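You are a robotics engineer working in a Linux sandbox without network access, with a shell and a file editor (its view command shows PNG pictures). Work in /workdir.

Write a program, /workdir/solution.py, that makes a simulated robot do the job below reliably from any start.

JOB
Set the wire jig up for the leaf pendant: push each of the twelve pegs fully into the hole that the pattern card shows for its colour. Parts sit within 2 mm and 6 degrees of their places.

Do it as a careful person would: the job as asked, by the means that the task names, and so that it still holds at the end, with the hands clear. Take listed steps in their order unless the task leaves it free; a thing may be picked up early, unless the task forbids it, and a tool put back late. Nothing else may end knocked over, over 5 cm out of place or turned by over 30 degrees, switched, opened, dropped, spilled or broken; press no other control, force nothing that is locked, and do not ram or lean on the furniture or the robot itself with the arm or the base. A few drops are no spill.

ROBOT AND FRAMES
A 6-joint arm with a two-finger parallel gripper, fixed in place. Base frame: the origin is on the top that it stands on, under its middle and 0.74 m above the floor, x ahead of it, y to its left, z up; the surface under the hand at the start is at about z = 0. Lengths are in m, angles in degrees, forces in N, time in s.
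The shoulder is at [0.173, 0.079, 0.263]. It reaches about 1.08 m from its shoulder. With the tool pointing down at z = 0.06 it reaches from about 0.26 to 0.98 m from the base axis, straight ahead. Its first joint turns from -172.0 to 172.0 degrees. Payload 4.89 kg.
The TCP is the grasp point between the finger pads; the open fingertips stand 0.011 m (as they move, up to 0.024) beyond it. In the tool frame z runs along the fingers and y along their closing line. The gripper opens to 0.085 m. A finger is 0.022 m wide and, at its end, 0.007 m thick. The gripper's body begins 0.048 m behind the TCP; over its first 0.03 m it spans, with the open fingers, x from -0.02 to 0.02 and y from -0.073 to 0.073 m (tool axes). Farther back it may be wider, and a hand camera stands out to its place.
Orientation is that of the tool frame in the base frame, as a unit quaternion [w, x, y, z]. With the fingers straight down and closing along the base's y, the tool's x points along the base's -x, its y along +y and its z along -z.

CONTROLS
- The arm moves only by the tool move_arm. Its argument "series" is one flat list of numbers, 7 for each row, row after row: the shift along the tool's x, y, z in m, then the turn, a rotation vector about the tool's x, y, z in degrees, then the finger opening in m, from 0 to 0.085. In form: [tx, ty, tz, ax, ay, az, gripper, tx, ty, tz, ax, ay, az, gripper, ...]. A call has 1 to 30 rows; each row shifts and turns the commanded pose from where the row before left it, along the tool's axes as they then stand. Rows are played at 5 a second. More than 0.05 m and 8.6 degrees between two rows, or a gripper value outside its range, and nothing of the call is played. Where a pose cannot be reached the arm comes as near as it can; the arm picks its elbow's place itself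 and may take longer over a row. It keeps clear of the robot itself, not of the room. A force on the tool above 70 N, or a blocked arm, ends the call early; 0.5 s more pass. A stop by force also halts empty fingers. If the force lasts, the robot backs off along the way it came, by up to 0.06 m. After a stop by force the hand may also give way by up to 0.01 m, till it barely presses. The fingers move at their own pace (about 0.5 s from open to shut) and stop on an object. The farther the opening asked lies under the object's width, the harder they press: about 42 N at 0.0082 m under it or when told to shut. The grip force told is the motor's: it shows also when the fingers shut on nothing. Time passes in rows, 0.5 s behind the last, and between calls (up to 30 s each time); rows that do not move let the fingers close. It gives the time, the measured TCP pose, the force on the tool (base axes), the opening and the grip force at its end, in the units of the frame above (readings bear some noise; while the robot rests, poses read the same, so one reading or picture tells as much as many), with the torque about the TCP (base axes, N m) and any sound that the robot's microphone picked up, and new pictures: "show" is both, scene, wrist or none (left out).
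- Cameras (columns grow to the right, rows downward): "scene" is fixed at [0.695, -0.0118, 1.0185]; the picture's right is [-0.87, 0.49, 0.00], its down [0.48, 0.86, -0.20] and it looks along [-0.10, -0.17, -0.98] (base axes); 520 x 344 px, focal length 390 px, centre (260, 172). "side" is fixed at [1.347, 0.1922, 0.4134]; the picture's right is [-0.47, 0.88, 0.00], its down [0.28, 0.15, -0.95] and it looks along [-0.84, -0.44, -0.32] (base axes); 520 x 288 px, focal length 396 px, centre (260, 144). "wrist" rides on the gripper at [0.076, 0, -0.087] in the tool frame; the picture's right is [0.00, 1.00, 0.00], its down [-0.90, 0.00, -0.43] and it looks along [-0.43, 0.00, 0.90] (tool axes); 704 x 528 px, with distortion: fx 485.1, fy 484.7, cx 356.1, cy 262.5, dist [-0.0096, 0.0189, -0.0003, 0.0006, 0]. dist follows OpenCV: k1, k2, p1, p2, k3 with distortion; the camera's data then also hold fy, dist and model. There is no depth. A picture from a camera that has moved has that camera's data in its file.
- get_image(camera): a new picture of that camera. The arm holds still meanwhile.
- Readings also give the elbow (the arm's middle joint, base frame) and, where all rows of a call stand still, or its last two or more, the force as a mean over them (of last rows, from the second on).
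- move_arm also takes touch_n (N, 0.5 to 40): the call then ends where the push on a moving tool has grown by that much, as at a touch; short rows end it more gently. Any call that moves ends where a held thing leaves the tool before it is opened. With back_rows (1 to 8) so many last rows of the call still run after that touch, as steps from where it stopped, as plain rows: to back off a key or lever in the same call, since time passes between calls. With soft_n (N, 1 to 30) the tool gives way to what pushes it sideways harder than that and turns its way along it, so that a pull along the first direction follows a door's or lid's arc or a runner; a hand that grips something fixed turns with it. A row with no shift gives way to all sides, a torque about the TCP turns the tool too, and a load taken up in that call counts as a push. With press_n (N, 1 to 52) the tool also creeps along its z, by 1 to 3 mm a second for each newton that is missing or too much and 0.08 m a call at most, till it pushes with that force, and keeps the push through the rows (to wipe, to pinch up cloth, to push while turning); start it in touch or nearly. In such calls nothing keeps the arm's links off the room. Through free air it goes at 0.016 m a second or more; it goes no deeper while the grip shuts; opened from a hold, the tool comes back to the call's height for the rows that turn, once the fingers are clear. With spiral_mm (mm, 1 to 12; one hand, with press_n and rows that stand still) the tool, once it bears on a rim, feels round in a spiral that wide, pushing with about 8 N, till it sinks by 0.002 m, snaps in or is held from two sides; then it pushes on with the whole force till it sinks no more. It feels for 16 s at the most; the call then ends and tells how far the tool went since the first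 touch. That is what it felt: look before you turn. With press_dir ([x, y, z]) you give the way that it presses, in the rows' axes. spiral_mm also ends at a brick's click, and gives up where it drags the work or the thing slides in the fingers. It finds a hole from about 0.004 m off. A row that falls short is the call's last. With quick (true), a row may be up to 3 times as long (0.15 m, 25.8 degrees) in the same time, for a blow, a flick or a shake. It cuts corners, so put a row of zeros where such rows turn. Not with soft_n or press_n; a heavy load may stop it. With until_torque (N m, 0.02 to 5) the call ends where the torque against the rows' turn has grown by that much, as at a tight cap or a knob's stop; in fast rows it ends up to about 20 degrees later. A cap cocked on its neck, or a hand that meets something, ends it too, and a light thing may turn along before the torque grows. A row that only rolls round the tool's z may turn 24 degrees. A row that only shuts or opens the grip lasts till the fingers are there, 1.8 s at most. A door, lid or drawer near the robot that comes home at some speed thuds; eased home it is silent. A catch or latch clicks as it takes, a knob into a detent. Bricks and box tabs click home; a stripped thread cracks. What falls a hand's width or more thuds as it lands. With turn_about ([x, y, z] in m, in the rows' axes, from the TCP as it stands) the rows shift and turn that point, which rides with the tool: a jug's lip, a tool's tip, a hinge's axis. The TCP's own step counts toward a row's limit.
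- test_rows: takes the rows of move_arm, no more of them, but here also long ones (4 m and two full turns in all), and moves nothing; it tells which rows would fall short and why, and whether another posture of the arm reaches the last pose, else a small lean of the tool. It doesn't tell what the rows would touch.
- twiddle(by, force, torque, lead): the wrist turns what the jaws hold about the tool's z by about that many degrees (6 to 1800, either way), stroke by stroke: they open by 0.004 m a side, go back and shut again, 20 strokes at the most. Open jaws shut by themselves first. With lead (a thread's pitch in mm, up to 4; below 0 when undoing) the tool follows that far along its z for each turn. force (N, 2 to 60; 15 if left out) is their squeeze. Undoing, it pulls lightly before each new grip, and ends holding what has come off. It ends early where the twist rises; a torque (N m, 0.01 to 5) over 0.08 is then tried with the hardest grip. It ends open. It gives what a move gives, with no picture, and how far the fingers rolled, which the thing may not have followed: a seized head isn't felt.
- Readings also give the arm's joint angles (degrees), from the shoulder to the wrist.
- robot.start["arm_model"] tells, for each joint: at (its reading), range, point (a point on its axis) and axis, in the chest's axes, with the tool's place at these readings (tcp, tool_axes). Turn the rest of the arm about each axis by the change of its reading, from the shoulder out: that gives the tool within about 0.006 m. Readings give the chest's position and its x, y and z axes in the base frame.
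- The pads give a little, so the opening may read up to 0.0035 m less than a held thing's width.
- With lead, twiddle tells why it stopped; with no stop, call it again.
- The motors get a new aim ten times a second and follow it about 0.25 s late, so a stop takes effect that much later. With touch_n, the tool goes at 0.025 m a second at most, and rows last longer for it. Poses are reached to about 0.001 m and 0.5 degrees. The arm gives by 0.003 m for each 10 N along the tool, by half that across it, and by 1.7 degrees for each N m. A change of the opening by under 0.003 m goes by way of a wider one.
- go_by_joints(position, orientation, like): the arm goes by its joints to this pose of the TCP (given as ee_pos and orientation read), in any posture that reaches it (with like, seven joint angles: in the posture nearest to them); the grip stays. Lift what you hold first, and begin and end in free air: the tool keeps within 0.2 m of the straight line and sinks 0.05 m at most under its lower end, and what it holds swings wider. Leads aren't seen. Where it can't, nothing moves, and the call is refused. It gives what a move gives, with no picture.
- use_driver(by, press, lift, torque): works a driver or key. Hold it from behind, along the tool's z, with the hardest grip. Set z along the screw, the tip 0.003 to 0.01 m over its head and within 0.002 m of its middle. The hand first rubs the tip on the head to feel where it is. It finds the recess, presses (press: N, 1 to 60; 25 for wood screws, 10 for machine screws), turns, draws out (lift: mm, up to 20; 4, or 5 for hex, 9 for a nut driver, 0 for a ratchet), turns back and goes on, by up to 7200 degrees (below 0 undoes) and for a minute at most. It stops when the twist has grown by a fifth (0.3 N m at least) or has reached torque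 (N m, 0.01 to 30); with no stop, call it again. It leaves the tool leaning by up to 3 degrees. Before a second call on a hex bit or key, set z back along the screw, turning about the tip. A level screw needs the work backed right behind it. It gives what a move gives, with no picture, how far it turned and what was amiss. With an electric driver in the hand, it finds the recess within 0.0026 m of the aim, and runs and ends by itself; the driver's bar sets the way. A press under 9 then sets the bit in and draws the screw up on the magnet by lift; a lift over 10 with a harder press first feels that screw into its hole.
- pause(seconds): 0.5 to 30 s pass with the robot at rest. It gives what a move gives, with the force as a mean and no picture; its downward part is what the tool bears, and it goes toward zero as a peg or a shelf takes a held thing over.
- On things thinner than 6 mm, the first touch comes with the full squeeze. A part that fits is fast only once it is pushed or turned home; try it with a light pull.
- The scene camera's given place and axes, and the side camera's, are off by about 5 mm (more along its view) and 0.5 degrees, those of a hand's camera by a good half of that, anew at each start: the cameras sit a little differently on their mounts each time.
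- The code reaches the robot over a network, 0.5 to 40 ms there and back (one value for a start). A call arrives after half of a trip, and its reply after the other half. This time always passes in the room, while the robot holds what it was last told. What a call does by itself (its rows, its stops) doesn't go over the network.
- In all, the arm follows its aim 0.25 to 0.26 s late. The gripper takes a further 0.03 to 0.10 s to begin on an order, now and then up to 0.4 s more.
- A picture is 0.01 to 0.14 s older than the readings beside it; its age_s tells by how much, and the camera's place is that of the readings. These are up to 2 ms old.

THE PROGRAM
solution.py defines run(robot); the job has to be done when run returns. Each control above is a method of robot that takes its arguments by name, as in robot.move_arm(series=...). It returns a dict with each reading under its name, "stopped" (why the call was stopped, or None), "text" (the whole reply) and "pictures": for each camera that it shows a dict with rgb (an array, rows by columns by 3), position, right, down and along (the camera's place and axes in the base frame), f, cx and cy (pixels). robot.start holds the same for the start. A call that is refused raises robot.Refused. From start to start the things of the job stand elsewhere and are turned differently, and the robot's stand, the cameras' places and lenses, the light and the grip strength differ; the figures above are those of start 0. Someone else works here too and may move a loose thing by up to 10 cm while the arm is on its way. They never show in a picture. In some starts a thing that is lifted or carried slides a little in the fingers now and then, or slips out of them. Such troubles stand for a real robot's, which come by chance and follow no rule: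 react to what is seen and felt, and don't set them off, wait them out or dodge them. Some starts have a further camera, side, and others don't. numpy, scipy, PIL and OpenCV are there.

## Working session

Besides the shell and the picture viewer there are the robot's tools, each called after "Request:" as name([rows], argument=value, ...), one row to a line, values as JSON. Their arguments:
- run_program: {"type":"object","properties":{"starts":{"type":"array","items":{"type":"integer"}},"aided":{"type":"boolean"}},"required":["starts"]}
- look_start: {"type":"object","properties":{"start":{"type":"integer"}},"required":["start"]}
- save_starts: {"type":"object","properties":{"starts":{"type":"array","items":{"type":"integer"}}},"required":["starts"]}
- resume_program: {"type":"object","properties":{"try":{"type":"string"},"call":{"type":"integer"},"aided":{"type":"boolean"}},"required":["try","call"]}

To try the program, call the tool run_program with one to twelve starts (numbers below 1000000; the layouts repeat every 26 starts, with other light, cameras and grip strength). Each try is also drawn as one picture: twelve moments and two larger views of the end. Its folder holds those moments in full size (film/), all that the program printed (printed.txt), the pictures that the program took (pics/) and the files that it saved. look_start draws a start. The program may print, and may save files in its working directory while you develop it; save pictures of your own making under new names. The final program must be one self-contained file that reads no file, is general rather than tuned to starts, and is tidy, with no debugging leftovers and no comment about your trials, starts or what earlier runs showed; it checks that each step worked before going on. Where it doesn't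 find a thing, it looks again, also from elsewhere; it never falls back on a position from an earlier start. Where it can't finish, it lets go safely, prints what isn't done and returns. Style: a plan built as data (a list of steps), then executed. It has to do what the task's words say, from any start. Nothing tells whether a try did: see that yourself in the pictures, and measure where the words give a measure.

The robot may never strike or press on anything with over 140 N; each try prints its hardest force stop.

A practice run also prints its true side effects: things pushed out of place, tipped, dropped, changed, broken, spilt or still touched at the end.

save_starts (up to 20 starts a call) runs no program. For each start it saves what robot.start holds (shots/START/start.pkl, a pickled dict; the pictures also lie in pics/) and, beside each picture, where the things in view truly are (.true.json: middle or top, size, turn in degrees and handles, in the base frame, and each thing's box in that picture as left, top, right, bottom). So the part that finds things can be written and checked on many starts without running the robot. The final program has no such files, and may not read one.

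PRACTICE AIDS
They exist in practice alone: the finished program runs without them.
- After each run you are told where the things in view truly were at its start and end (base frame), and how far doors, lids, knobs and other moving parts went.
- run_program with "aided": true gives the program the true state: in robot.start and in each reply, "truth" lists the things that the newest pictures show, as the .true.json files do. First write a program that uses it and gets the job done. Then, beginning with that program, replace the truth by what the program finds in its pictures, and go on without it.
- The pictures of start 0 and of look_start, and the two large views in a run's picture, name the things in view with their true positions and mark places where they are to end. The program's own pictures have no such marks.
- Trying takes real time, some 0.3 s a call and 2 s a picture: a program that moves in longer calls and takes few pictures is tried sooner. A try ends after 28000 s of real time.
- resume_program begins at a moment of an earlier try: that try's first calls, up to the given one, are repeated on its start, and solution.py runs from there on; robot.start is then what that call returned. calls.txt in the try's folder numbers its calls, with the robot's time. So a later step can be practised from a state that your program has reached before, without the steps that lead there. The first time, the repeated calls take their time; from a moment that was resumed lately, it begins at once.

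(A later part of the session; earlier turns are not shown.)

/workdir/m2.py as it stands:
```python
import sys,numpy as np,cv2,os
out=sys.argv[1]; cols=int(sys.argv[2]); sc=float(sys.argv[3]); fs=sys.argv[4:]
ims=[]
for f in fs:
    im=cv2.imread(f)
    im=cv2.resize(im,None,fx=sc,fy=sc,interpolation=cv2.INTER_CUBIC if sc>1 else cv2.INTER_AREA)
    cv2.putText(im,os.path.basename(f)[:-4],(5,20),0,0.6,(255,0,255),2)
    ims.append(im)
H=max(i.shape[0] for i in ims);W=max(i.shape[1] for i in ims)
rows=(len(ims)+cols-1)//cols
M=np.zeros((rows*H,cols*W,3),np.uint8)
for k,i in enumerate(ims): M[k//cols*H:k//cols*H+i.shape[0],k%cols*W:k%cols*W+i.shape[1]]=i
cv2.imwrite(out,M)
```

View /workdir/v/a.png

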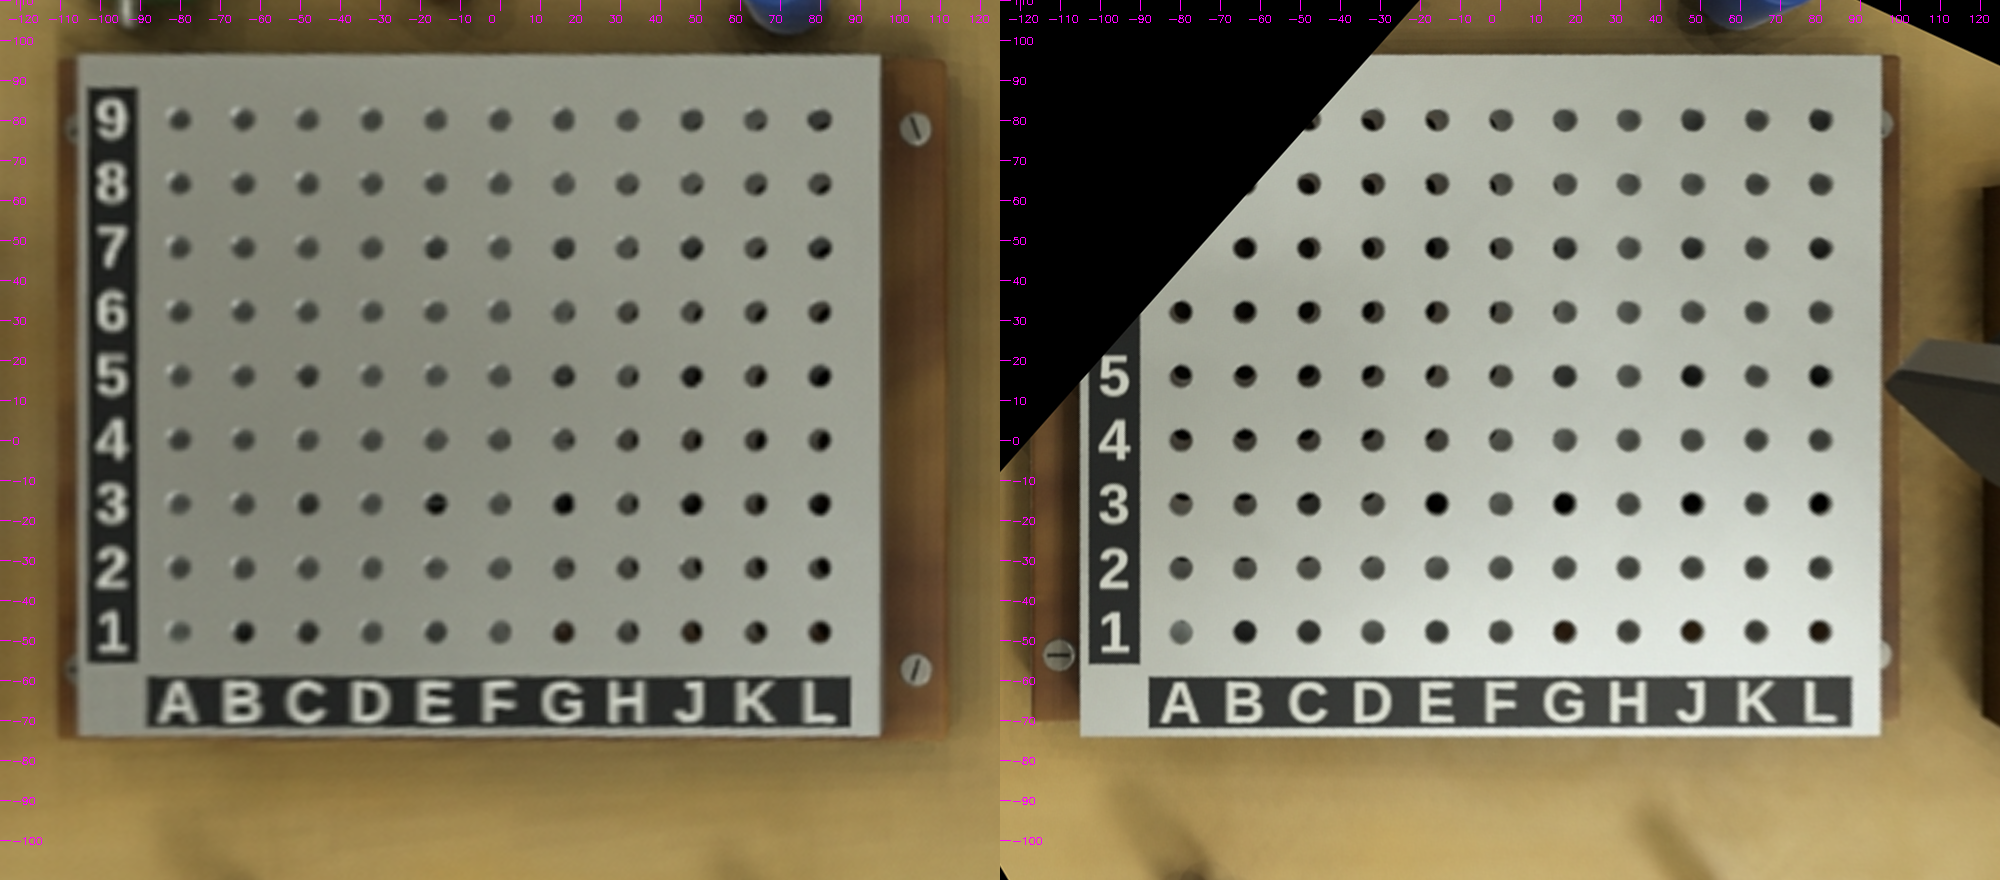

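```bash
cd /workdir; cat > base.py <<'E'
import pickle, os, time
import numpy as np
from scipy.spatial.transform import Rotation as Rot
UP=np.array([0,0,1.])
def unit(v): return v/np.maximum(np.linalg.norm(v,axis=-1,keepdims=True),1e-12)
def dot(a,b): return np.sum(a*b,axis=-1)
def quatR(q): return Rot.from_quat([q[1],q[2],q[3],q[0]]).as_matrix()
def down(yaw):
    c,s=np.cos(np.radians(yaw)),np.sin(np.radians(yaw))
    return np.array([[c,-s,0],[s,c,0],[0,0,1]])@np.diag([-1.,1,-1])
def ry(a): return Rot.from_euler('y',a,degrees=True).as_matrix()
def rx(a): return Rot.from_euler('x',a,degrees=True).as_matrix()
class Kin:
    def __init__(s,start):
        m=start['arm_model']; o=np.array(start['chest position'])
        pts=np.array(m['point'])+o; ax=np.array(m['axis']); tcp=np.array(m['tcp'])+o; z=np.array(m['tool_axes'][2])
        s.base=pts[0]; n=ax[1]; e=np.cross(n,UP)
        s.hand=(tcp-pts[5])@z; W=tcp-s.hand*z; s.lat=(W-s.base)@n
        P=lambda p:np.array([(p-s.base)@e,p[2]])
        s.S=P(pts[1]); s.l1=np.linalg.norm(P(pts[3])-s.S); s.l2=np.linalg.norm(P(pts[4])-P(pts[3])); s.l3=np.linalg.norm(P(W)-P(pts[4]))
    def frame(s,p,z):
        W=p-s.hand*z; d=W-s.base; rho=np.hypot(d[...,0],d[...,1])
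        q1=np.arctan2(d[...,1],d[...,0])-np.arcsin(np.clip(s.lat/rho,-1,1))
        n=np.stack([-np.sin(q1),np.cos(q1),0*q1],-1)
        return W,q1,n,unit(np.cross(n,z))
    def ik(s,p,R):
        z=R[...,2]; W,q1,n,a=s.frame(p,z); e=np.cross(n,UP); V=W+s.l3*a
        dx=dot(V-s.base,e)-s.S[0]; dz=V[...,2]-s.S[1]; D=np.hypot(dx,dz)
        q4=np.arccos(np.clip((D*D-s.l1**2-s.l2**2)/(2*s.l1*s.l2),-1,1))
        q2=np.arctan2(dx,dz)-np.arctan2(s.l2*np.sin(q4),s.l1+s.l2*np.cos(q4))
        q5=q2+q4-np.arctan2(-dot(a,e),-a[...,2])+np.pi/2
        q6=np.arccos(dot(n,z)); q7=np.arctan2(dot(np.cross(a,R[...,0]),z),dot(a,R[...,0]))
        return np.degrees(np.stack([q1,q2,q4,q5,q6,q7],-1))
    def orient(s,p,z,q7):
        a=s.frame(p,z)[3]; t=np.radians(q7); x=a*np.cos(t)+np.cross(z,a)*np.sin(t)
        return np.stack([x,np.cross(z,x),z],-1)
class A:
    def __init__(s,robot):
        s.r=robot; s.last=robot.start; s.g=0.085; s.log=[]; s.k=Kin(robot.start) if 'arm_model' in robot.start else Kin(pickle.load(open('/workdir/shots/0/start.pkl','rb')))
        s.sync()
    def note(s,r,tag=''):
        s.last=r; s.log.append((tag,r))
        print(tag,'t',r['t'],'pos',r['ee_pos'],'F',r['wrist_force'],'T',r['torque'],'w',r['grip_width'],'gf',r['gripper_force'],(r['stopped'] or '')[:200], {k:v for k,v in r.items() if k not in KN})
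        return r
    def sync(s):
        s.p=np.array(s.last['ee_pos']); s.R=quatR(s.last['orientation'])
    def go(s,p,R=None,g=None,step=0.04,tag='',hold=0,**kw):
        p=np.array(p,float); R=s.R if R is None else R
        if g is not None: s.g=g
        qa=s.k.ik(s.p,s.R); qb=s.k.ik(p,R)
        assert abs(qb[5])<168 and qb[2]>5,qb
        ang=np.degrees(np.arccos(np.clip(s.R[:,2]@R[:,2],-1,1)))+abs(qa[5]-qb[5])+abs(qa[0]-qb[0])
        n=int(max(1,np.ceil(np.linalg.norm(p-s.p)/step),np.ceil(ang/8)))
        rows=[];Rk=s.R.copy();pk=s.p
        for k in range(1,n+1):
            t=k/n; pn=s.p+t*(p-s.p); Rn=s.k.orient(pn,unit((1-t)*s.R[:,2]+t*R[:,2]),qa[5]+t*(qb[5]-qa[5]))
            rows.append(list(Rk.T@(pn-pk))+list(np.degrees(Rot.from_matrix(Rk.T@Rn).as_rotvec()))+[s.g]); Rk=Rn;pk=pn
        rows+= [[0]*6+[s.g]]*hold
        for i in range(0,len(rows),30):
            k=dict(kw)
            if i+30<len(rows): k.pop('show',None)
            r=s.r.move_arm(series=[float(x) for row in rows[i:i+30] for x in row],**k)
            if r['stopped']: break
        s.p=p;s.R=R
        s.note(r,tag)
        print('      err mm',np.round((np.array(r['ee_pos'])-p)*1000,2),'deg',np.round(np.degrees(Rot.from_matrix(quatR(r['orientation'])@R.T).as_rotvec()),2),'dq',np.round(qb-np.delete(r['joint angles'],2),1))
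        if r['stopped'] or np.linalg.norm(np.array(r['ee_pos'])-p)>0.015: s.sync()
        return r
    def save(s): pickle.dump(s.log,open('log.pkl','wb'))
KN={'stopped','text','t','ee_pos','orientation','wrist_force','torque','grip_width','gripper_force','joint angles','elbow',"joints allow a turn about the tool's z of",'chest position','chest axes','truth','pictures'}
def hole(i,j): return np.array([0.60547-(i-5)*0.016,-0.28015-(j-5)*0.016,0.027])
E
cat base.py > solution.py; cat >> solution.py <<'E'
def run(robot):
    a=A(robot)
    try: go(a,robot)
    finally: a.save()
def go(a,robot):
    a.go([0.55,-0.15,0.35],down(0))
    z=np.array([1.,0,0]); P=np.array([0.72,-0.06,0.68])
    for q7,g in [(0,0.085),(0,0.04),(0,0.016),(0,0.0),(90,0.016)]:
        a.go(P,a.k.orient(P,z,q7),g=g,hold=3,show='both',tag='sil')
    a.go([0.58,-0.05,0.3],down(0))
    R=down(-90)
    for g in [0,0.012,0.02,0.03,0.04,0.06,0.085]:
        a.go([0.58,-0.05,0.03],R,g=g,hold=2,tag='up')
        a.go([0.58,-0.05,0.0],R,step=0.001,tag='touch %g'%g,touch_n=2)
    a.go([0.58,-0.05,0.08],R,g=0.012)
    a.go([0.605,-0.28,0.08],R)
    a.go([0.605,-0.28,0.056],R,hold=2)
    a.go([0.605,-0.28,0.04],R,step=0.001,tag='touch jig',touch_n=2)
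    a.go([0.605,-0.28,0.08],R)
    a.go([0.679,-0.128,0.10],R,g=0.035,hold=2,show='wrist',tag='pre')
    for k in range(3): a.note(robot.pause(seconds=0.5),'pause')
    for d in [0.0003,0.0006,0.0009,0.0006,0.0003,0]:
        a.go([0.679+d,-0.128+d,0.10],R,hold=2,tag='small')
    a.go([0.679,-0.128,0.039],R,step=0.02,hold=2,show='wrist',tag='at')
    a.go([0.679,-0.128,0.039],R,g=0,hold=3,show='wrist',tag='grip')
    a.go([0.679,-0.128,0.09],R,step=0.02,hold=2,show='wrist',tag='lift')
    h=hole(2,4)
    a.go(h+[0,0,0.06],R)
    a.go(h+[0,0,0.043],R,hold=3,show='wrist',tag='over')
    for k in range(16):
        r=a.go(h+[0,0,0.042-0.001*k],R,hold=2,tag='down%d'%k)
        if r['wrist_force'][2]>25: break
    a.note(robot.get_image(camera='wrist') | {k:v for k,v in r.items() if k!='pictures'},'img')
E
```

```text
(no output)
```

Request:
run_program(starts=[0], aided=true)

```text
start 0: the program ran to its end; ended at 93 s after 58 calls; force stops 0; side effects: jig peg red is still touched; picture: runs/005_start0/film.png
truly, at the start (base frame, m): green jig peg middle [0.706, -0.387, 0.015], turned -1.0 degrees; blue jig peg middle [0.536, -0.382, 0.016], turned -160.0 degrees; blue jig peg middle [0.881, -0.202, 0.016], turned -94.0 degrees; red jig peg middle [0.911, -0.271, 0.016], turned -176.0 degrees; red jig peg middle [0.626, -0.389, 0.016], turned 138.0 degrees; red jig peg middle [0.348, -0.173, 0.016], turned 35.0 degrees; red jig peg middle [0.679, -0.128, 0.016], turned 138.0 degrees; yellow jig peg middle [0.534, -0.122, 0.016], turned -15.0 degrees; yellow jig peg middle [0.899, -0.371, 0.016], turned -98.0 degrees; yellow jig peg middle [0.302, -0.262, 0.016], turned 64.0 degrees; yellow jig peg middle [0.339, -0.233, 0.016],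 turned -37.0 degrees; pattern card middle [0.61, -0.524, 0.133], turned 180.0 degrees; peg holder middle [0.415, -0.255, 0.011], turned -180.0 degrees; green wire reel middle [0.21, -0.36, 0.015], turned -160.0 degrees; blue wire reel middle [0.21, -0.27, 0.015], turned 180.0 degrees; red wire reel middle [0.21, -0.18, 0.015], turned -140.0 degrees
truly, at the end (base frame, m): green jig peg middle [0.706, -0.387, 0.015], turned -1.0 degrees; blue jig peg middle [0.536, -0.382, 0.016], turned -160.0 degrees; blue jig peg middle [0.881, -0.202, 0.016], turned -94.0 degrees; red jig peg middle [0.911, -0.271, 0.016], turned -176.0 degrees; red jig peg middle [0.626, -0.389, 0.016], turned 138.0 degrees; red jig peg middle [0.348, -0.173, 0.016], turned 35.0 degrees; red jig peg middle [0.653, -0.264, 0.032], turned 137.0 degrees; yellow jig peg middle [0.534, -0.122, 0.016], turned -15.0 degrees; yellow jig peg middle [0.899, -0.371, 0.016], turned -98.0 degrees; yellow jig peg middle [0.302, -0.262, 0.016], turned 64.0 degrees; yellow jig peg middle [0.339, -0.233, 0.016], turned -37.0 degrees; peg holder middle [0.805, -0.255, 0.011], turned -180.0 degrees; peg holder middle [0.415, -0.255, 0.011], turned -180.0 degrees; pattern card middle [0.61, -0.524, 0.133], turned 180.0 degrees; blue wire reel middle [0.21, -0.27, 0.015], turned 180.0 degrees
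.] dq [0.  0.  0.2 0.2 0.  0. ]
down6 t 83.1 pos [0.6537, -0.2649, 0.0634] F [-1.0, -3.2, 0.1] T [-0.11, 0.04, 0.0] w 0.0159 gf 41.8  {'mean force': [-0.32, -3.18, 0.95]}
      err mm [ 0.23 -0.75  0.4 ] deg [-0.08  0.08 -0.08] dq [ 0.  -0.1  0.2  0.1 -0.2 -0.1]
down7 t 84.2 pos [0.6535, -0.2646, 0.0627] F [-0.3, -3.3, 1.5] T [-0.12, -0.03, -0.02] w 0.0159 gf 41.4  {'mean force': [0.16, -3.97, 0.98]}
      err mm [ 0.03 -0.45  0.7 ] deg [-0.16 -0.   -0.08] dq [ 0.   0.   0.  -0.1 -0.2 -0.1]
down8 t 85.3 pos [0.6535, -0.2646, 0.0626] F [0.8, -4.6, 0.9] T [-0.15, -0.03, -0.01] w 0.0159 gf 42.3  {'mean force': [0.32, -4.13, 0.72]}
      err mm [ 0.03 -0.45  1.6 ] deg [-0.16 -0.   -0.08] dq [ 0.   0.1  0.   0.  -0.2 -0.1]
down9 t 86.5 pos [0.6531, -0.2647, 0.0613] F [1.2, -3.0, 0.4] T [-0.08, -0.04, -0.03] w 0.0159 gf 42.4  {'mean force': [1.04, -2.42, 0.55]}
      err mm [-0.37 -0.55  1.3 ] deg [-0.08 -0.08 -0.16] dq [ 0.1  0.1 -0.1 -0.1  0.   0. ]
down10 t 87.6 pos [0.6535, -0.2648, 0.0601] F [0.1, -3.5, -0.5] T [-0.11, 0.02, -0.03] w 0.0159 gf 41.8  {'mean force': [-0.5, -3.4, 0.3]}
      err mm [ 0.03 -0.65  1.1 ] deg [-0.08  0.08 -0.16] dq [ 0.   0.1  0.   0.2 -0.1 -0.1]
down11 t 88.7 pos [0.653, -0.2647, 0.0592] F [2.3, -2.1, 1.9] T [-0.08, -0.04, -0.01] w 0.0159 gf 41.8  {'mean force': [1.16, -2.34, 0.79]}
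      err mm [-0.47 -0.55  1.2 ] deg [-0.08 -0.08 -0.16] dq [ 0.1  0.1 -0.  -0.   0.   0. ]
down12 t 89.9 pos [0.6529, -0.2647, 0.0586] F [1.9, -2.5, 1.7] T [-0.1, -0.05, 0.03] w 0.0159 gf 41.8  {'mean force': [1.67, -2.99, 1.33]}
      err mm [-0.57 -0.55  1.6 ] deg [-0.08 -0.24 -0.16] dq [ 0.1  0.2 -0.1 -0.2  0.   0. ]
down13 t 91.0 pos [0.6535, -0.2647, 0.0567] F [0.1, -2.8, 0.9] T [-0.13, 0.0, 0.02] w 0.0159 gf 41.6  {'mean force': [-0.2, -2.91, 0.49]}
      err mm [ 0.03 -0.55  0.7 ] deg [-0.16 -0.   -0.16] dq [ 0.   0.   0.1 -0.  -0.1 -0.1]
down14 t 92.1 pos [0.6533, -0.2647, 0.0555] F [-1.3, -2.8, 1.6] T [-0.09, 0.03, 0.02] w 0.0159 gf 42.1  {'mean force': [-0.38, -2.8, 0.95]}
      err mm [-0.17 -0.55  0.5 ] deg [-0.08  0.08 -0.16] dq [ 0.   0.   0.1  0.  -0.1 -0.1]
down15 t 93.3 pos [0.6529, -0.2648, 0.0555] F [1.5, -2.2, 3.5] T [-0.08, -0.06, -0.01] w 0.0159 gf 42.1  {'mean force': [1.17, -2.27, 2.27]}
      err mm [-0.57 -0.65  1.5 ] deg [-0.08 -0.08 -0.08] dq [ 0.1  0.2 -0.1 -0.1  0.   0. ]
img t 93.3 pos [0.6529, -0.2648, 0.0555] F [1.5, -2.2, 3.5] T [-0.08, -0.06, -0.01] w 0.0159 gf 42.1  {'taken': '', 'mean force': [1.17, -2.27, 2.27]}
```

```bash
cd /workdir; cut -c1-200 runs/005_start0/printed.txt | grep -v "^up" | sed 's/dq.*//' | paste -sd' ' | sed -E 's/ (sil|touch|pre|pause|small|at|grip|lift|over|down[0-9]+) /\n\1 /g' | sed -E 's/ +/ /g' | cut -c1-260 | head -40; ls runs/005_start0/pics | grep png | tr '\n' ' '; python3 - <<'E'
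import cv2,glob,numpy as np
fs=sorted(glob.glob('/workdir/runs/005_start0/pics/*scene.png'))[1:]
print(fs)
E
P=runs/005_start0/pics; python3 m2.py v/a.png 2 1.8 $P/002_scene.png $P/003_scene.png $P/004_scene.png $P/006_scene.png
```

```text
 t 1.9 pos [0.549, -0.148, 0.351] F [-0.5, -0.8, -0.4] T [-0.02, 0.01, 0.01] w 0.0851 gf 0.0 {} err mm [-1. 2. 1.] deg [ 0. -0.11 0. ] 
sil t 6.2 pos [0.7208, -0.0592, 0.6812] F [-0.7, 0.3, -0.3] T [0.01, -0.04, -0.01] w 0.0851 gf 0.1 {'mean force': [0.11, 0.21, -0.04]} err mm [0.8 0.8 1.2] deg [0.08 0.08 0.08] 
sil t 7.8 pos [0.7208, -0.0593, 0.6812] F [-1.0, -1.3, -0.2] T [-0.04, -0.01, 0.0] w 0.0398 gf 0.1 {'mean force': [0.16, 0.11, -0.12]} err mm [0.8 0.7 1.2] deg [0. 0.08 0. ] 
sil t 9.3 pos [0.7208, -0.0592, 0.6812] F [0.2, -1.1, 0.0] T [-0.02, 0.02, 0.03] w 0.0158 gf 0.0 {'mean force': [-0.22, -0.11, 0.14]} err mm [0.8 0.8 1.2] deg [0.08 0.08 0.08] 
sil t 10.9 pos [0.7208, -0.0592, 0.6812] F [0.3, 0.3, 0.1] T [0.02, -0.01, 0.01] w 0.0 gf 33.4 {'mean force': [0.29, -0.12, -0.25]} err mm [0.8 0.8 1.2] deg [0.08 0.08 0.08] 
sil t 14.4 pos [0.7196, -0.0609, 0.6801] F [-0.4, 0.5, 0.8] T [0.02, 0.01, 0.03] w 0.0158 gf 0.1 {'mean force': [0.08, -0.07, 0.3]} err mm [-0.4 -0.9 0.1] deg [-0.11 -0. -0.11] t 20.2 pos [0.5787, -0.0511, 0.2996] F [-0.5, 0.5, 0.0] T [-0.02, -0.02, 0.01] w 0.
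touch 0 t 25.7 pos [0.5794, -0.0504, 0.0239] F [0.7, 0.3, -0.1] T [0.0, 0.01, 0.02] w 0.0 gf 33.7 stopped in row 8: the force on the tool changed by as much as was asked; the commanded pose now lies o err mm [-0.6 -0.4 23.9] deg [-0.16 -0. 0.16] err mm [0.9 0.
touch 0.012 t 29.0 pos [0.5802, -0.0492, 0.0243] F [0.4, 0.3, -0.2] T [-0.01, 0.03, 0.0] w 0.0121 gf 0.1 stopped in row 8: the force on the tool changed by as much as was asked; the commanded pose now err mm [ 0.2 0.8 24.3] deg [ 0.08 -0.08 -0.16] err mm [ 0.4
touch 0.02 t 32.4 pos [0.58, -0.0512, 0.0241] F [-1.2, 0.0, 1.1] T [-0.03, 0.03, 0.0] w 0.02 gf 0.0 stopped in row 9: the force on the tool changed by as much as was asked; the commanded pose now lies err mm [ 0. -1.2 24.1] deg [ 0.08 -0.08 -0.16] err mm [-1.2
touch 0.03 t 35.6 pos [0.5806, -0.0491, 0.0234] F [0.1, 0.2, 0.7] T [0.01, 0.0, -0.02] w 0.03 gf 0.5 stopped in row 8: the force on the tool changed by as much as was asked; the commanded pose now lie err mm [ 0.6 0.9 23.4] deg [-0.08 0.08 0.16] err mm [-0.9 -
touch 0.04 t 39.2 pos [0.579, -0.0501, 0.0227] F [0.2, -0.3, -0.4] T [0.02, -0.02, 0.01] w 0.0399 gf 0.2 stopped in row 10: the force on the tool changed by as much as was asked; the commanded pose no err mm [-1. -0.1 22.7] deg [-0.08 0.08 0.16] err mm [-0.4 0
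touch 0.06 t 43.5 pos [0.5802, -0.0505, 0.0189] F [-0.7, 0.1, -0.4] T [-0.01, 0.04, -0.04] w 0.0601 gf 0.0 stopped in row 13: the force on the tool changed by as much as was asked; the commanded pose err mm [ 0.2 -0.5 18.9] deg [ 0.24 -0.08 -0.16] err mm [ 0. 
touch 0.085 t 49.2 pos [0.58, -0.05, 0.0109] F [-0.3, -0.7, 0.8] T [0.01, 0.01, 0.02] w 0.085 gf 0.2 stopped in row 20: the force on the tool changed by as much as was asked; the commanded pose now li err mm [ 0. 0. 10.9] deg [ 0.16 0. -0.16] t 50.2 pos [0.579
touch jig t 55.1 pos [0.6062, -0.2797, 0.0513] F [0.0, 0.1, 0.2] T [0.0, 0.01, 0.03] w 0.0115 gf 0.2 stopped in row 8: the force on the tool changed by as much as was asked; the commanded pose now lie err mm [ 1.2 0.3 11.3] deg [-0.32 -0. 0.32] t 55.8 pos [0.6
pre t 57.8 pos [0.6795, -0.1296, 0.1011] F [-0.4, 0.5, 0.6] T [-0.01, -0.03, -0.02] w 0.0356 gf 0.1 {'mean force': [0.14, 0.11, -0.33]} err mm [ 0.5 -1.6 1.1] deg [ 0.16 0. -0.16] 
pause t 58.8 pos [0.6795, -0.1297, 0.101] F [0.5, 0.2, -0.3] T [-0.01, 0.0, -0.02] w 0.0356 gf 0.0 {'mean force': [-0.25, 0.36, 0.11]}
pause t 59.8 pos [0.6795, -0.1297, 0.1011] F [-0.5, -0.6, 0.4] T [0.01, 0.0, 0.01] w 0.0356 gf 0.0 {'mean force': [-0.23, 0.0, -0.15]}
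pause t 60.9 pos [0.6795, -0.1297, 0.1011] F [0.1, 0.3, -0.3] T [0.02, 0.03, 0.0] w 0.0356 gf 0.2 {'mean force': [-0.14, 0.17, -0.08]}
small t 62.0 pos [0.6797, -0.1291, 0.101] F [-0.8, 0.4, 0.3] T [-0.01, 0.01, -0.04] w 0.0356 gf 0.1 {'mean force': [0.39, -0.14, -0.05]} err mm [ 0.4 -1.4 1. ] deg [ 0.16 0. -0. ] 
small t 63.1 pos [0.68, -0.1275, 0.101] F [0.5, 0.8, 0.2] T [0.02, 0.01, 0.01] w 0.0356 gf 0.0 {'mean force': [0.18, -0.14, 0.25]} err mm [ 0.4 -0.1 1. ] deg [ 0.16 0. -0.16] 
small t 64.2 pos [0.68, -0.1276, 0.1011] F [0.7, 0.2, 0.4] T [0.01, 0.03, -0.01] w 0.0356 gf 0.1 {'mean force': [-0.13, -0.18, 0.24]} err mm [ 0.1 -0.5 1.1] deg [ 0.16 0. -0.16] 
small t 65.4 pos [0.68, -0.1275, 0.101] F [-0.2, 0.6, -0.7] T [-0.02, 0.02, 0.04] w 0.0356 gf 0.0 {'mean force': [0.1, 0.27, -0.19]} err mm [ 0.4 -0.1 1. ] deg [ 0.16 0. -0.16] 
small t 66.5 pos [0.68, -0.1275, 0.1011] F [0.4, 0.6, -0.3] T [0.01, -0.02, 0.02] w 0.0356 gf 0.1 {'mean force': [0.02, -0.08, 0.0]} err mm [0.7 0.2 1.1] deg [ 0.16 0. -0.16] 
small t 67.7 pos [0.6793, -0.1282, 0.0999] F [0.7, 0.0, -0.2] T [-0.02, 0.01, -0.02] w 0.0356 gf 0.0 {'mean force': [-0.05, 0.32, 0.15]} err mm [ 0.3 -0.2 -0.1] deg [ 0.16 0. -0. ] 
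at t 69.4 pos [0.6781, -0.1292, 0.0394] F [0.2, -0.6, -0.3] T [0.04, 0.01, 0.0] w 0.0356 gf 0.1 {'mean force': [0.1, -0.03, -0.34]} err mm [-0.9 -1.2 0.4] deg [ 0.16 0. -0.16] 
grip t 70.9 pos [0.6781, -0.1292, 0.0394] F [-0.2, 0.5, -0.4] T [0.0, -0.03, 0.0] w 0.0159 gf 41.2 {'mean force': [0.01, 0.09, -0.04]} err mm [-0.9 -1.2 0.4] deg [ 0.16 0. -0.16] 
lift t 72.5 pos [0.6784, -0.1278, 0.0909] F [0.6, -0.1, -0.1] T [0.0, -0.03, 0.03] w 0.0159 gf 41.9 {'mean force': [-0.03, 0.22, 0.07]} err mm [-0.6 0.2 0.9] deg [ 0.16 0. -0.16] t 73.8 pos [0.6531, -0.2666, 0.0848] F [-0.8, 0.3, -0.5] T [0.02, -0.02, 0.0] w 0
over t 75.1 pos [0.653, -0.265, 0.068] F [0.6, 0.2, 1.0] T [0.0, 0.0, 0.02] w 0.0159 gf 41.4 {'mean force': [-0.02, -0.02, -0.03]} err mm [-0.47 -0.85 -2. ] deg [ 0.16 0. -0. ] 
down0 t 76.3 pos [0.653, -0.265, 0.068] F [0.1, -0.5, -0.9] T [0.03, 0.07, 0.01] w 0.0159 gf 41.5 {'mean force': [0.15, -0.08, 0.02]} err mm [-0.47 -0.85 -1. ] deg [ 0.16 0. -0. ] 
down1 t 77.4 pos [0.653, -0.265, 0.068] F [0.7, 0.1, -0.2] T [0.01, 0.0, -0.02] w 0.0159 gf 41.8 {'mean force': [-0.04, -0.24, -0.09]} err mm [-0.47 -0.85 0. ] deg [ 0.16 0. -0. ] 
down2 t 78.5 pos [0.653, -0.2648, 0.067] F [0.2, -0.4, 0.3] T [0.02, 0.01, 0.01] w 0.0159 gf 41.7 {'mean force': [-0.24, 0.19, -0.09]} err mm [-0.47 -0.65 0. ] deg [ 0.16 0. -0.16] 
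down3 t 79.7 pos [0.6529, -0.2647, 0.0659] F [-0.4, 0.5, -0.5] T [0.01, 0.03, -0.01] w 0.0159 gf 41.4 {'mean force': [-0.27, -0.07, -0.23]} err mm [-0.57 -0.55 -0.1 ] deg [ 0.16 0. -0.16] 
down4 t 80.8 pos [0.6531, -0.265, 0.065] F [0.1, -0.1, -0.7] T [0.01, -0.02, -0.01] w 0.0159 gf 41.7 {'mean force': [0.47, 0.18, -0.12]} err mm [-0.37 -0.85 0. ] deg [ 0.16 0. -0.16] 
down5 t 81.9 pos [0.6535, -0.2649, 0.0649] F [0.4, -2.1, 1.3] T [-0.03, 0.01, 0.0] w 0.0159 gf 41.8 {'mean force': [-0.47, -1.19, 1.15]} err mm [ 0.03 -0.75 0.9 ] deg [ 0. 0. -0.] 
down6 t 83.1 pos [0.6537, -0.2649, 0.0634] F [-1.0, -3.2, 0.1] T [-0.11, 0.04, 0.0] w 0.0159 gf 41.8 {'mean force': [-0.32, -3.18, 0.95]} err mm [ 0.23 -0.75 0.4 ] deg [-0.08 0.08 -0.08] 
down7 t 84.2 pos [0.6535, -0.2646, 0.0627] F [-0.3, -3.3, 1.5] T [-0.12, -0.03, -0.02] w 0.0159 gf 41.4 {'mean force': [0.16, -3.97, 0.98]} err mm [ 0.03 -0.45 0.7 ] deg [-0.16 -0. -0.08] 
down8 t 85.3 pos [0.6535, -0.2646, 0.0626] F [0.8, -4.6, 0.9] T [-0.15, -0.03, -0.01] w 0.0159 gf 42.3 {'mean force': [0.32, -4.13, 0.72]} err mm [ 0.03 -0.45 1.6 ] deg [-0.16 -0. -0.08] 
down9 t 86.5 pos [0.6531, -0.2647, 0.0613] F [1.2, -3.0, 0.4] T [-0.08, -0.04, -0.03] w 0.0159 gf 42.4 {'mean force': [1.04, -2.42, 0.55]} err mm [-0.37 -0.55 1.3 ] deg [-0.08 -0.08 -0.16] 
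down10 t 87.6 pos [0.6535, -0.2648, 0.0601] F [0.1, -3.5, -0.5] T [-0.11, 0.02, -0.03] w 0.0159 gf 41.8 {'mean force': [-0.5, -3.4, 0.3]} err mm [ 0.03 -0.65 1.1 ] deg [-0.08 0.08 -0.16] 
down11 t 88.7 pos [0.653, -0.2647, 0.0592] F [2.3, -2.1, 1.9] T [-0.08, -0.04, -0.01] w 0.0159 gf 41.8 {'mean force': [1.16, -2.34, 0.79]} err mm [-0.47 -0.55 1.2 ] deg [-0.08 -0.08 -0.16] 
000_scene.png 000_side.png 000_wrist.png 002_scene.png 002_wrist.png 003_scene.png 003_wrist.png 004_scene.png 004_wrist.png 005_scene.png 005_wrist.png 006_scene.png 006_wrist.png 034_wrist.png 046_wrist.png 047_wrist.png 048_wrist.png 051_wrist.png 071_wrist.png ['/workdir/runs/005_start0/pics/002_scene.png', '/workdir/runs/005_start0/pics/003_scene.png', '/workdir/runs/005_start0/pics/004_scene.png', '/workdir/runs/005_start0/pics/005_scene.png', '/workdir/runs/005_start0/pics/006_scene.png']
```

View /workdir/v/a.png

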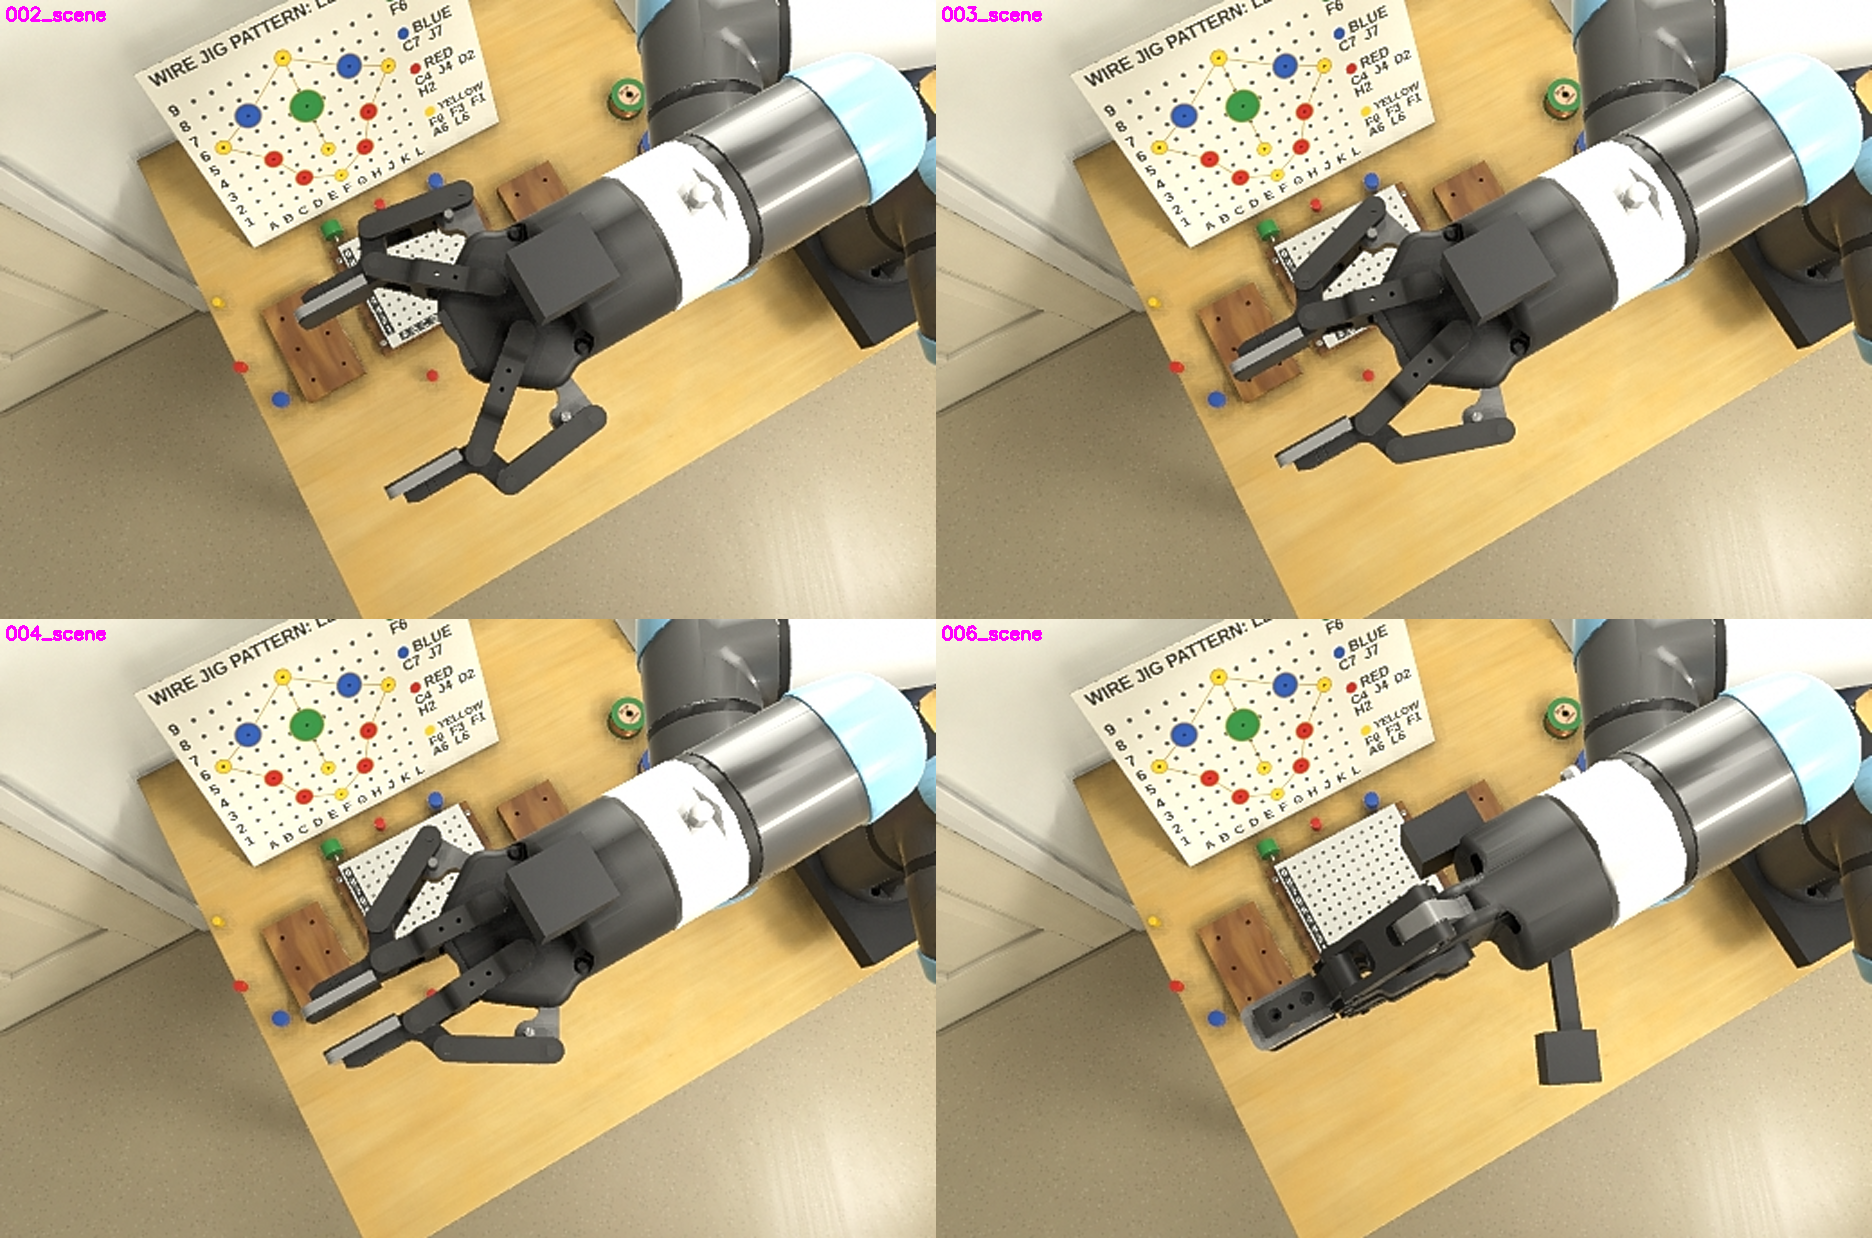

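```bash
cd /workdir; cat > sil.py <<'E'
import pickle,numpy as np,cv2
from base import quatR
log=pickle.load(open('runs/005_start0/log.pkl','rb'))
S=[r for t,r in log if t=='sil']
ims=[]
for k,off in ((0,0.011),(2,0.011),(4,0.0)):
    r=S[k];p=r['pictures']['scene'];R=quatR(r['orientation']);o=np.array(r['ee_pos'])
    a,z=np.meshgrid(np.arange(-0.1,0.12,0.0004),np.arange(-0.31,0.04,0.0004))
    L=np.stack([0*a+off,a,z],-1) if k<4 else np.stack([a,0*a+off,z],-1)
    X=o+L@R.T-p['position']
    d=X@p['along'];u=p['cx']+p['f']*(X@p['right'])/d;v=p['cy']+p['f']*(X@p['down'])/d
    im=cv2.remap(p['rgb'][:,:,::-1],u.astype(np.float32),v.astype(np.float32),cv2.INTER_CUBIC)
    im=(255*(im/255.)**0.7).astype(np.uint8)
    for m in range(-100,120,20): x=int((m+100)/0.4);cv2.line(im,(x,0),(x,im.shape[0]),(255,0,255),1);cv2.putText(im,str(m),(x,12),0,0.4,(255,0,255))
    for m in range(-300,40,20): y=int((m+310)/0.4);cv2.line(im,(0,y),(im.shape[1],y),(255,0,255),1);cv2.putText(im,str(m),(0,y-2),0,0.4,(255,0,255))
    ims.append(im); print(R.T@(p['position']-o))
cv2.imwrite('v/a.png',np.hstack(ims))
E
python3 sil.py; P=runs/005_start0/pics; python3 m2.py v/b.png 3 0.9 $P/034_wrist.png $P/046_wrist.png $P/047_wrist.png $P/048_wrist.png $P/051_wrist.png $P/071_wrist.png
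```

```text
[-0.33719588  0.04791343 -0.02620932]
[-0.33719588  0.04791343 -0.02620932]
[ 0.04837381  0.33849747 -0.02469747]
```

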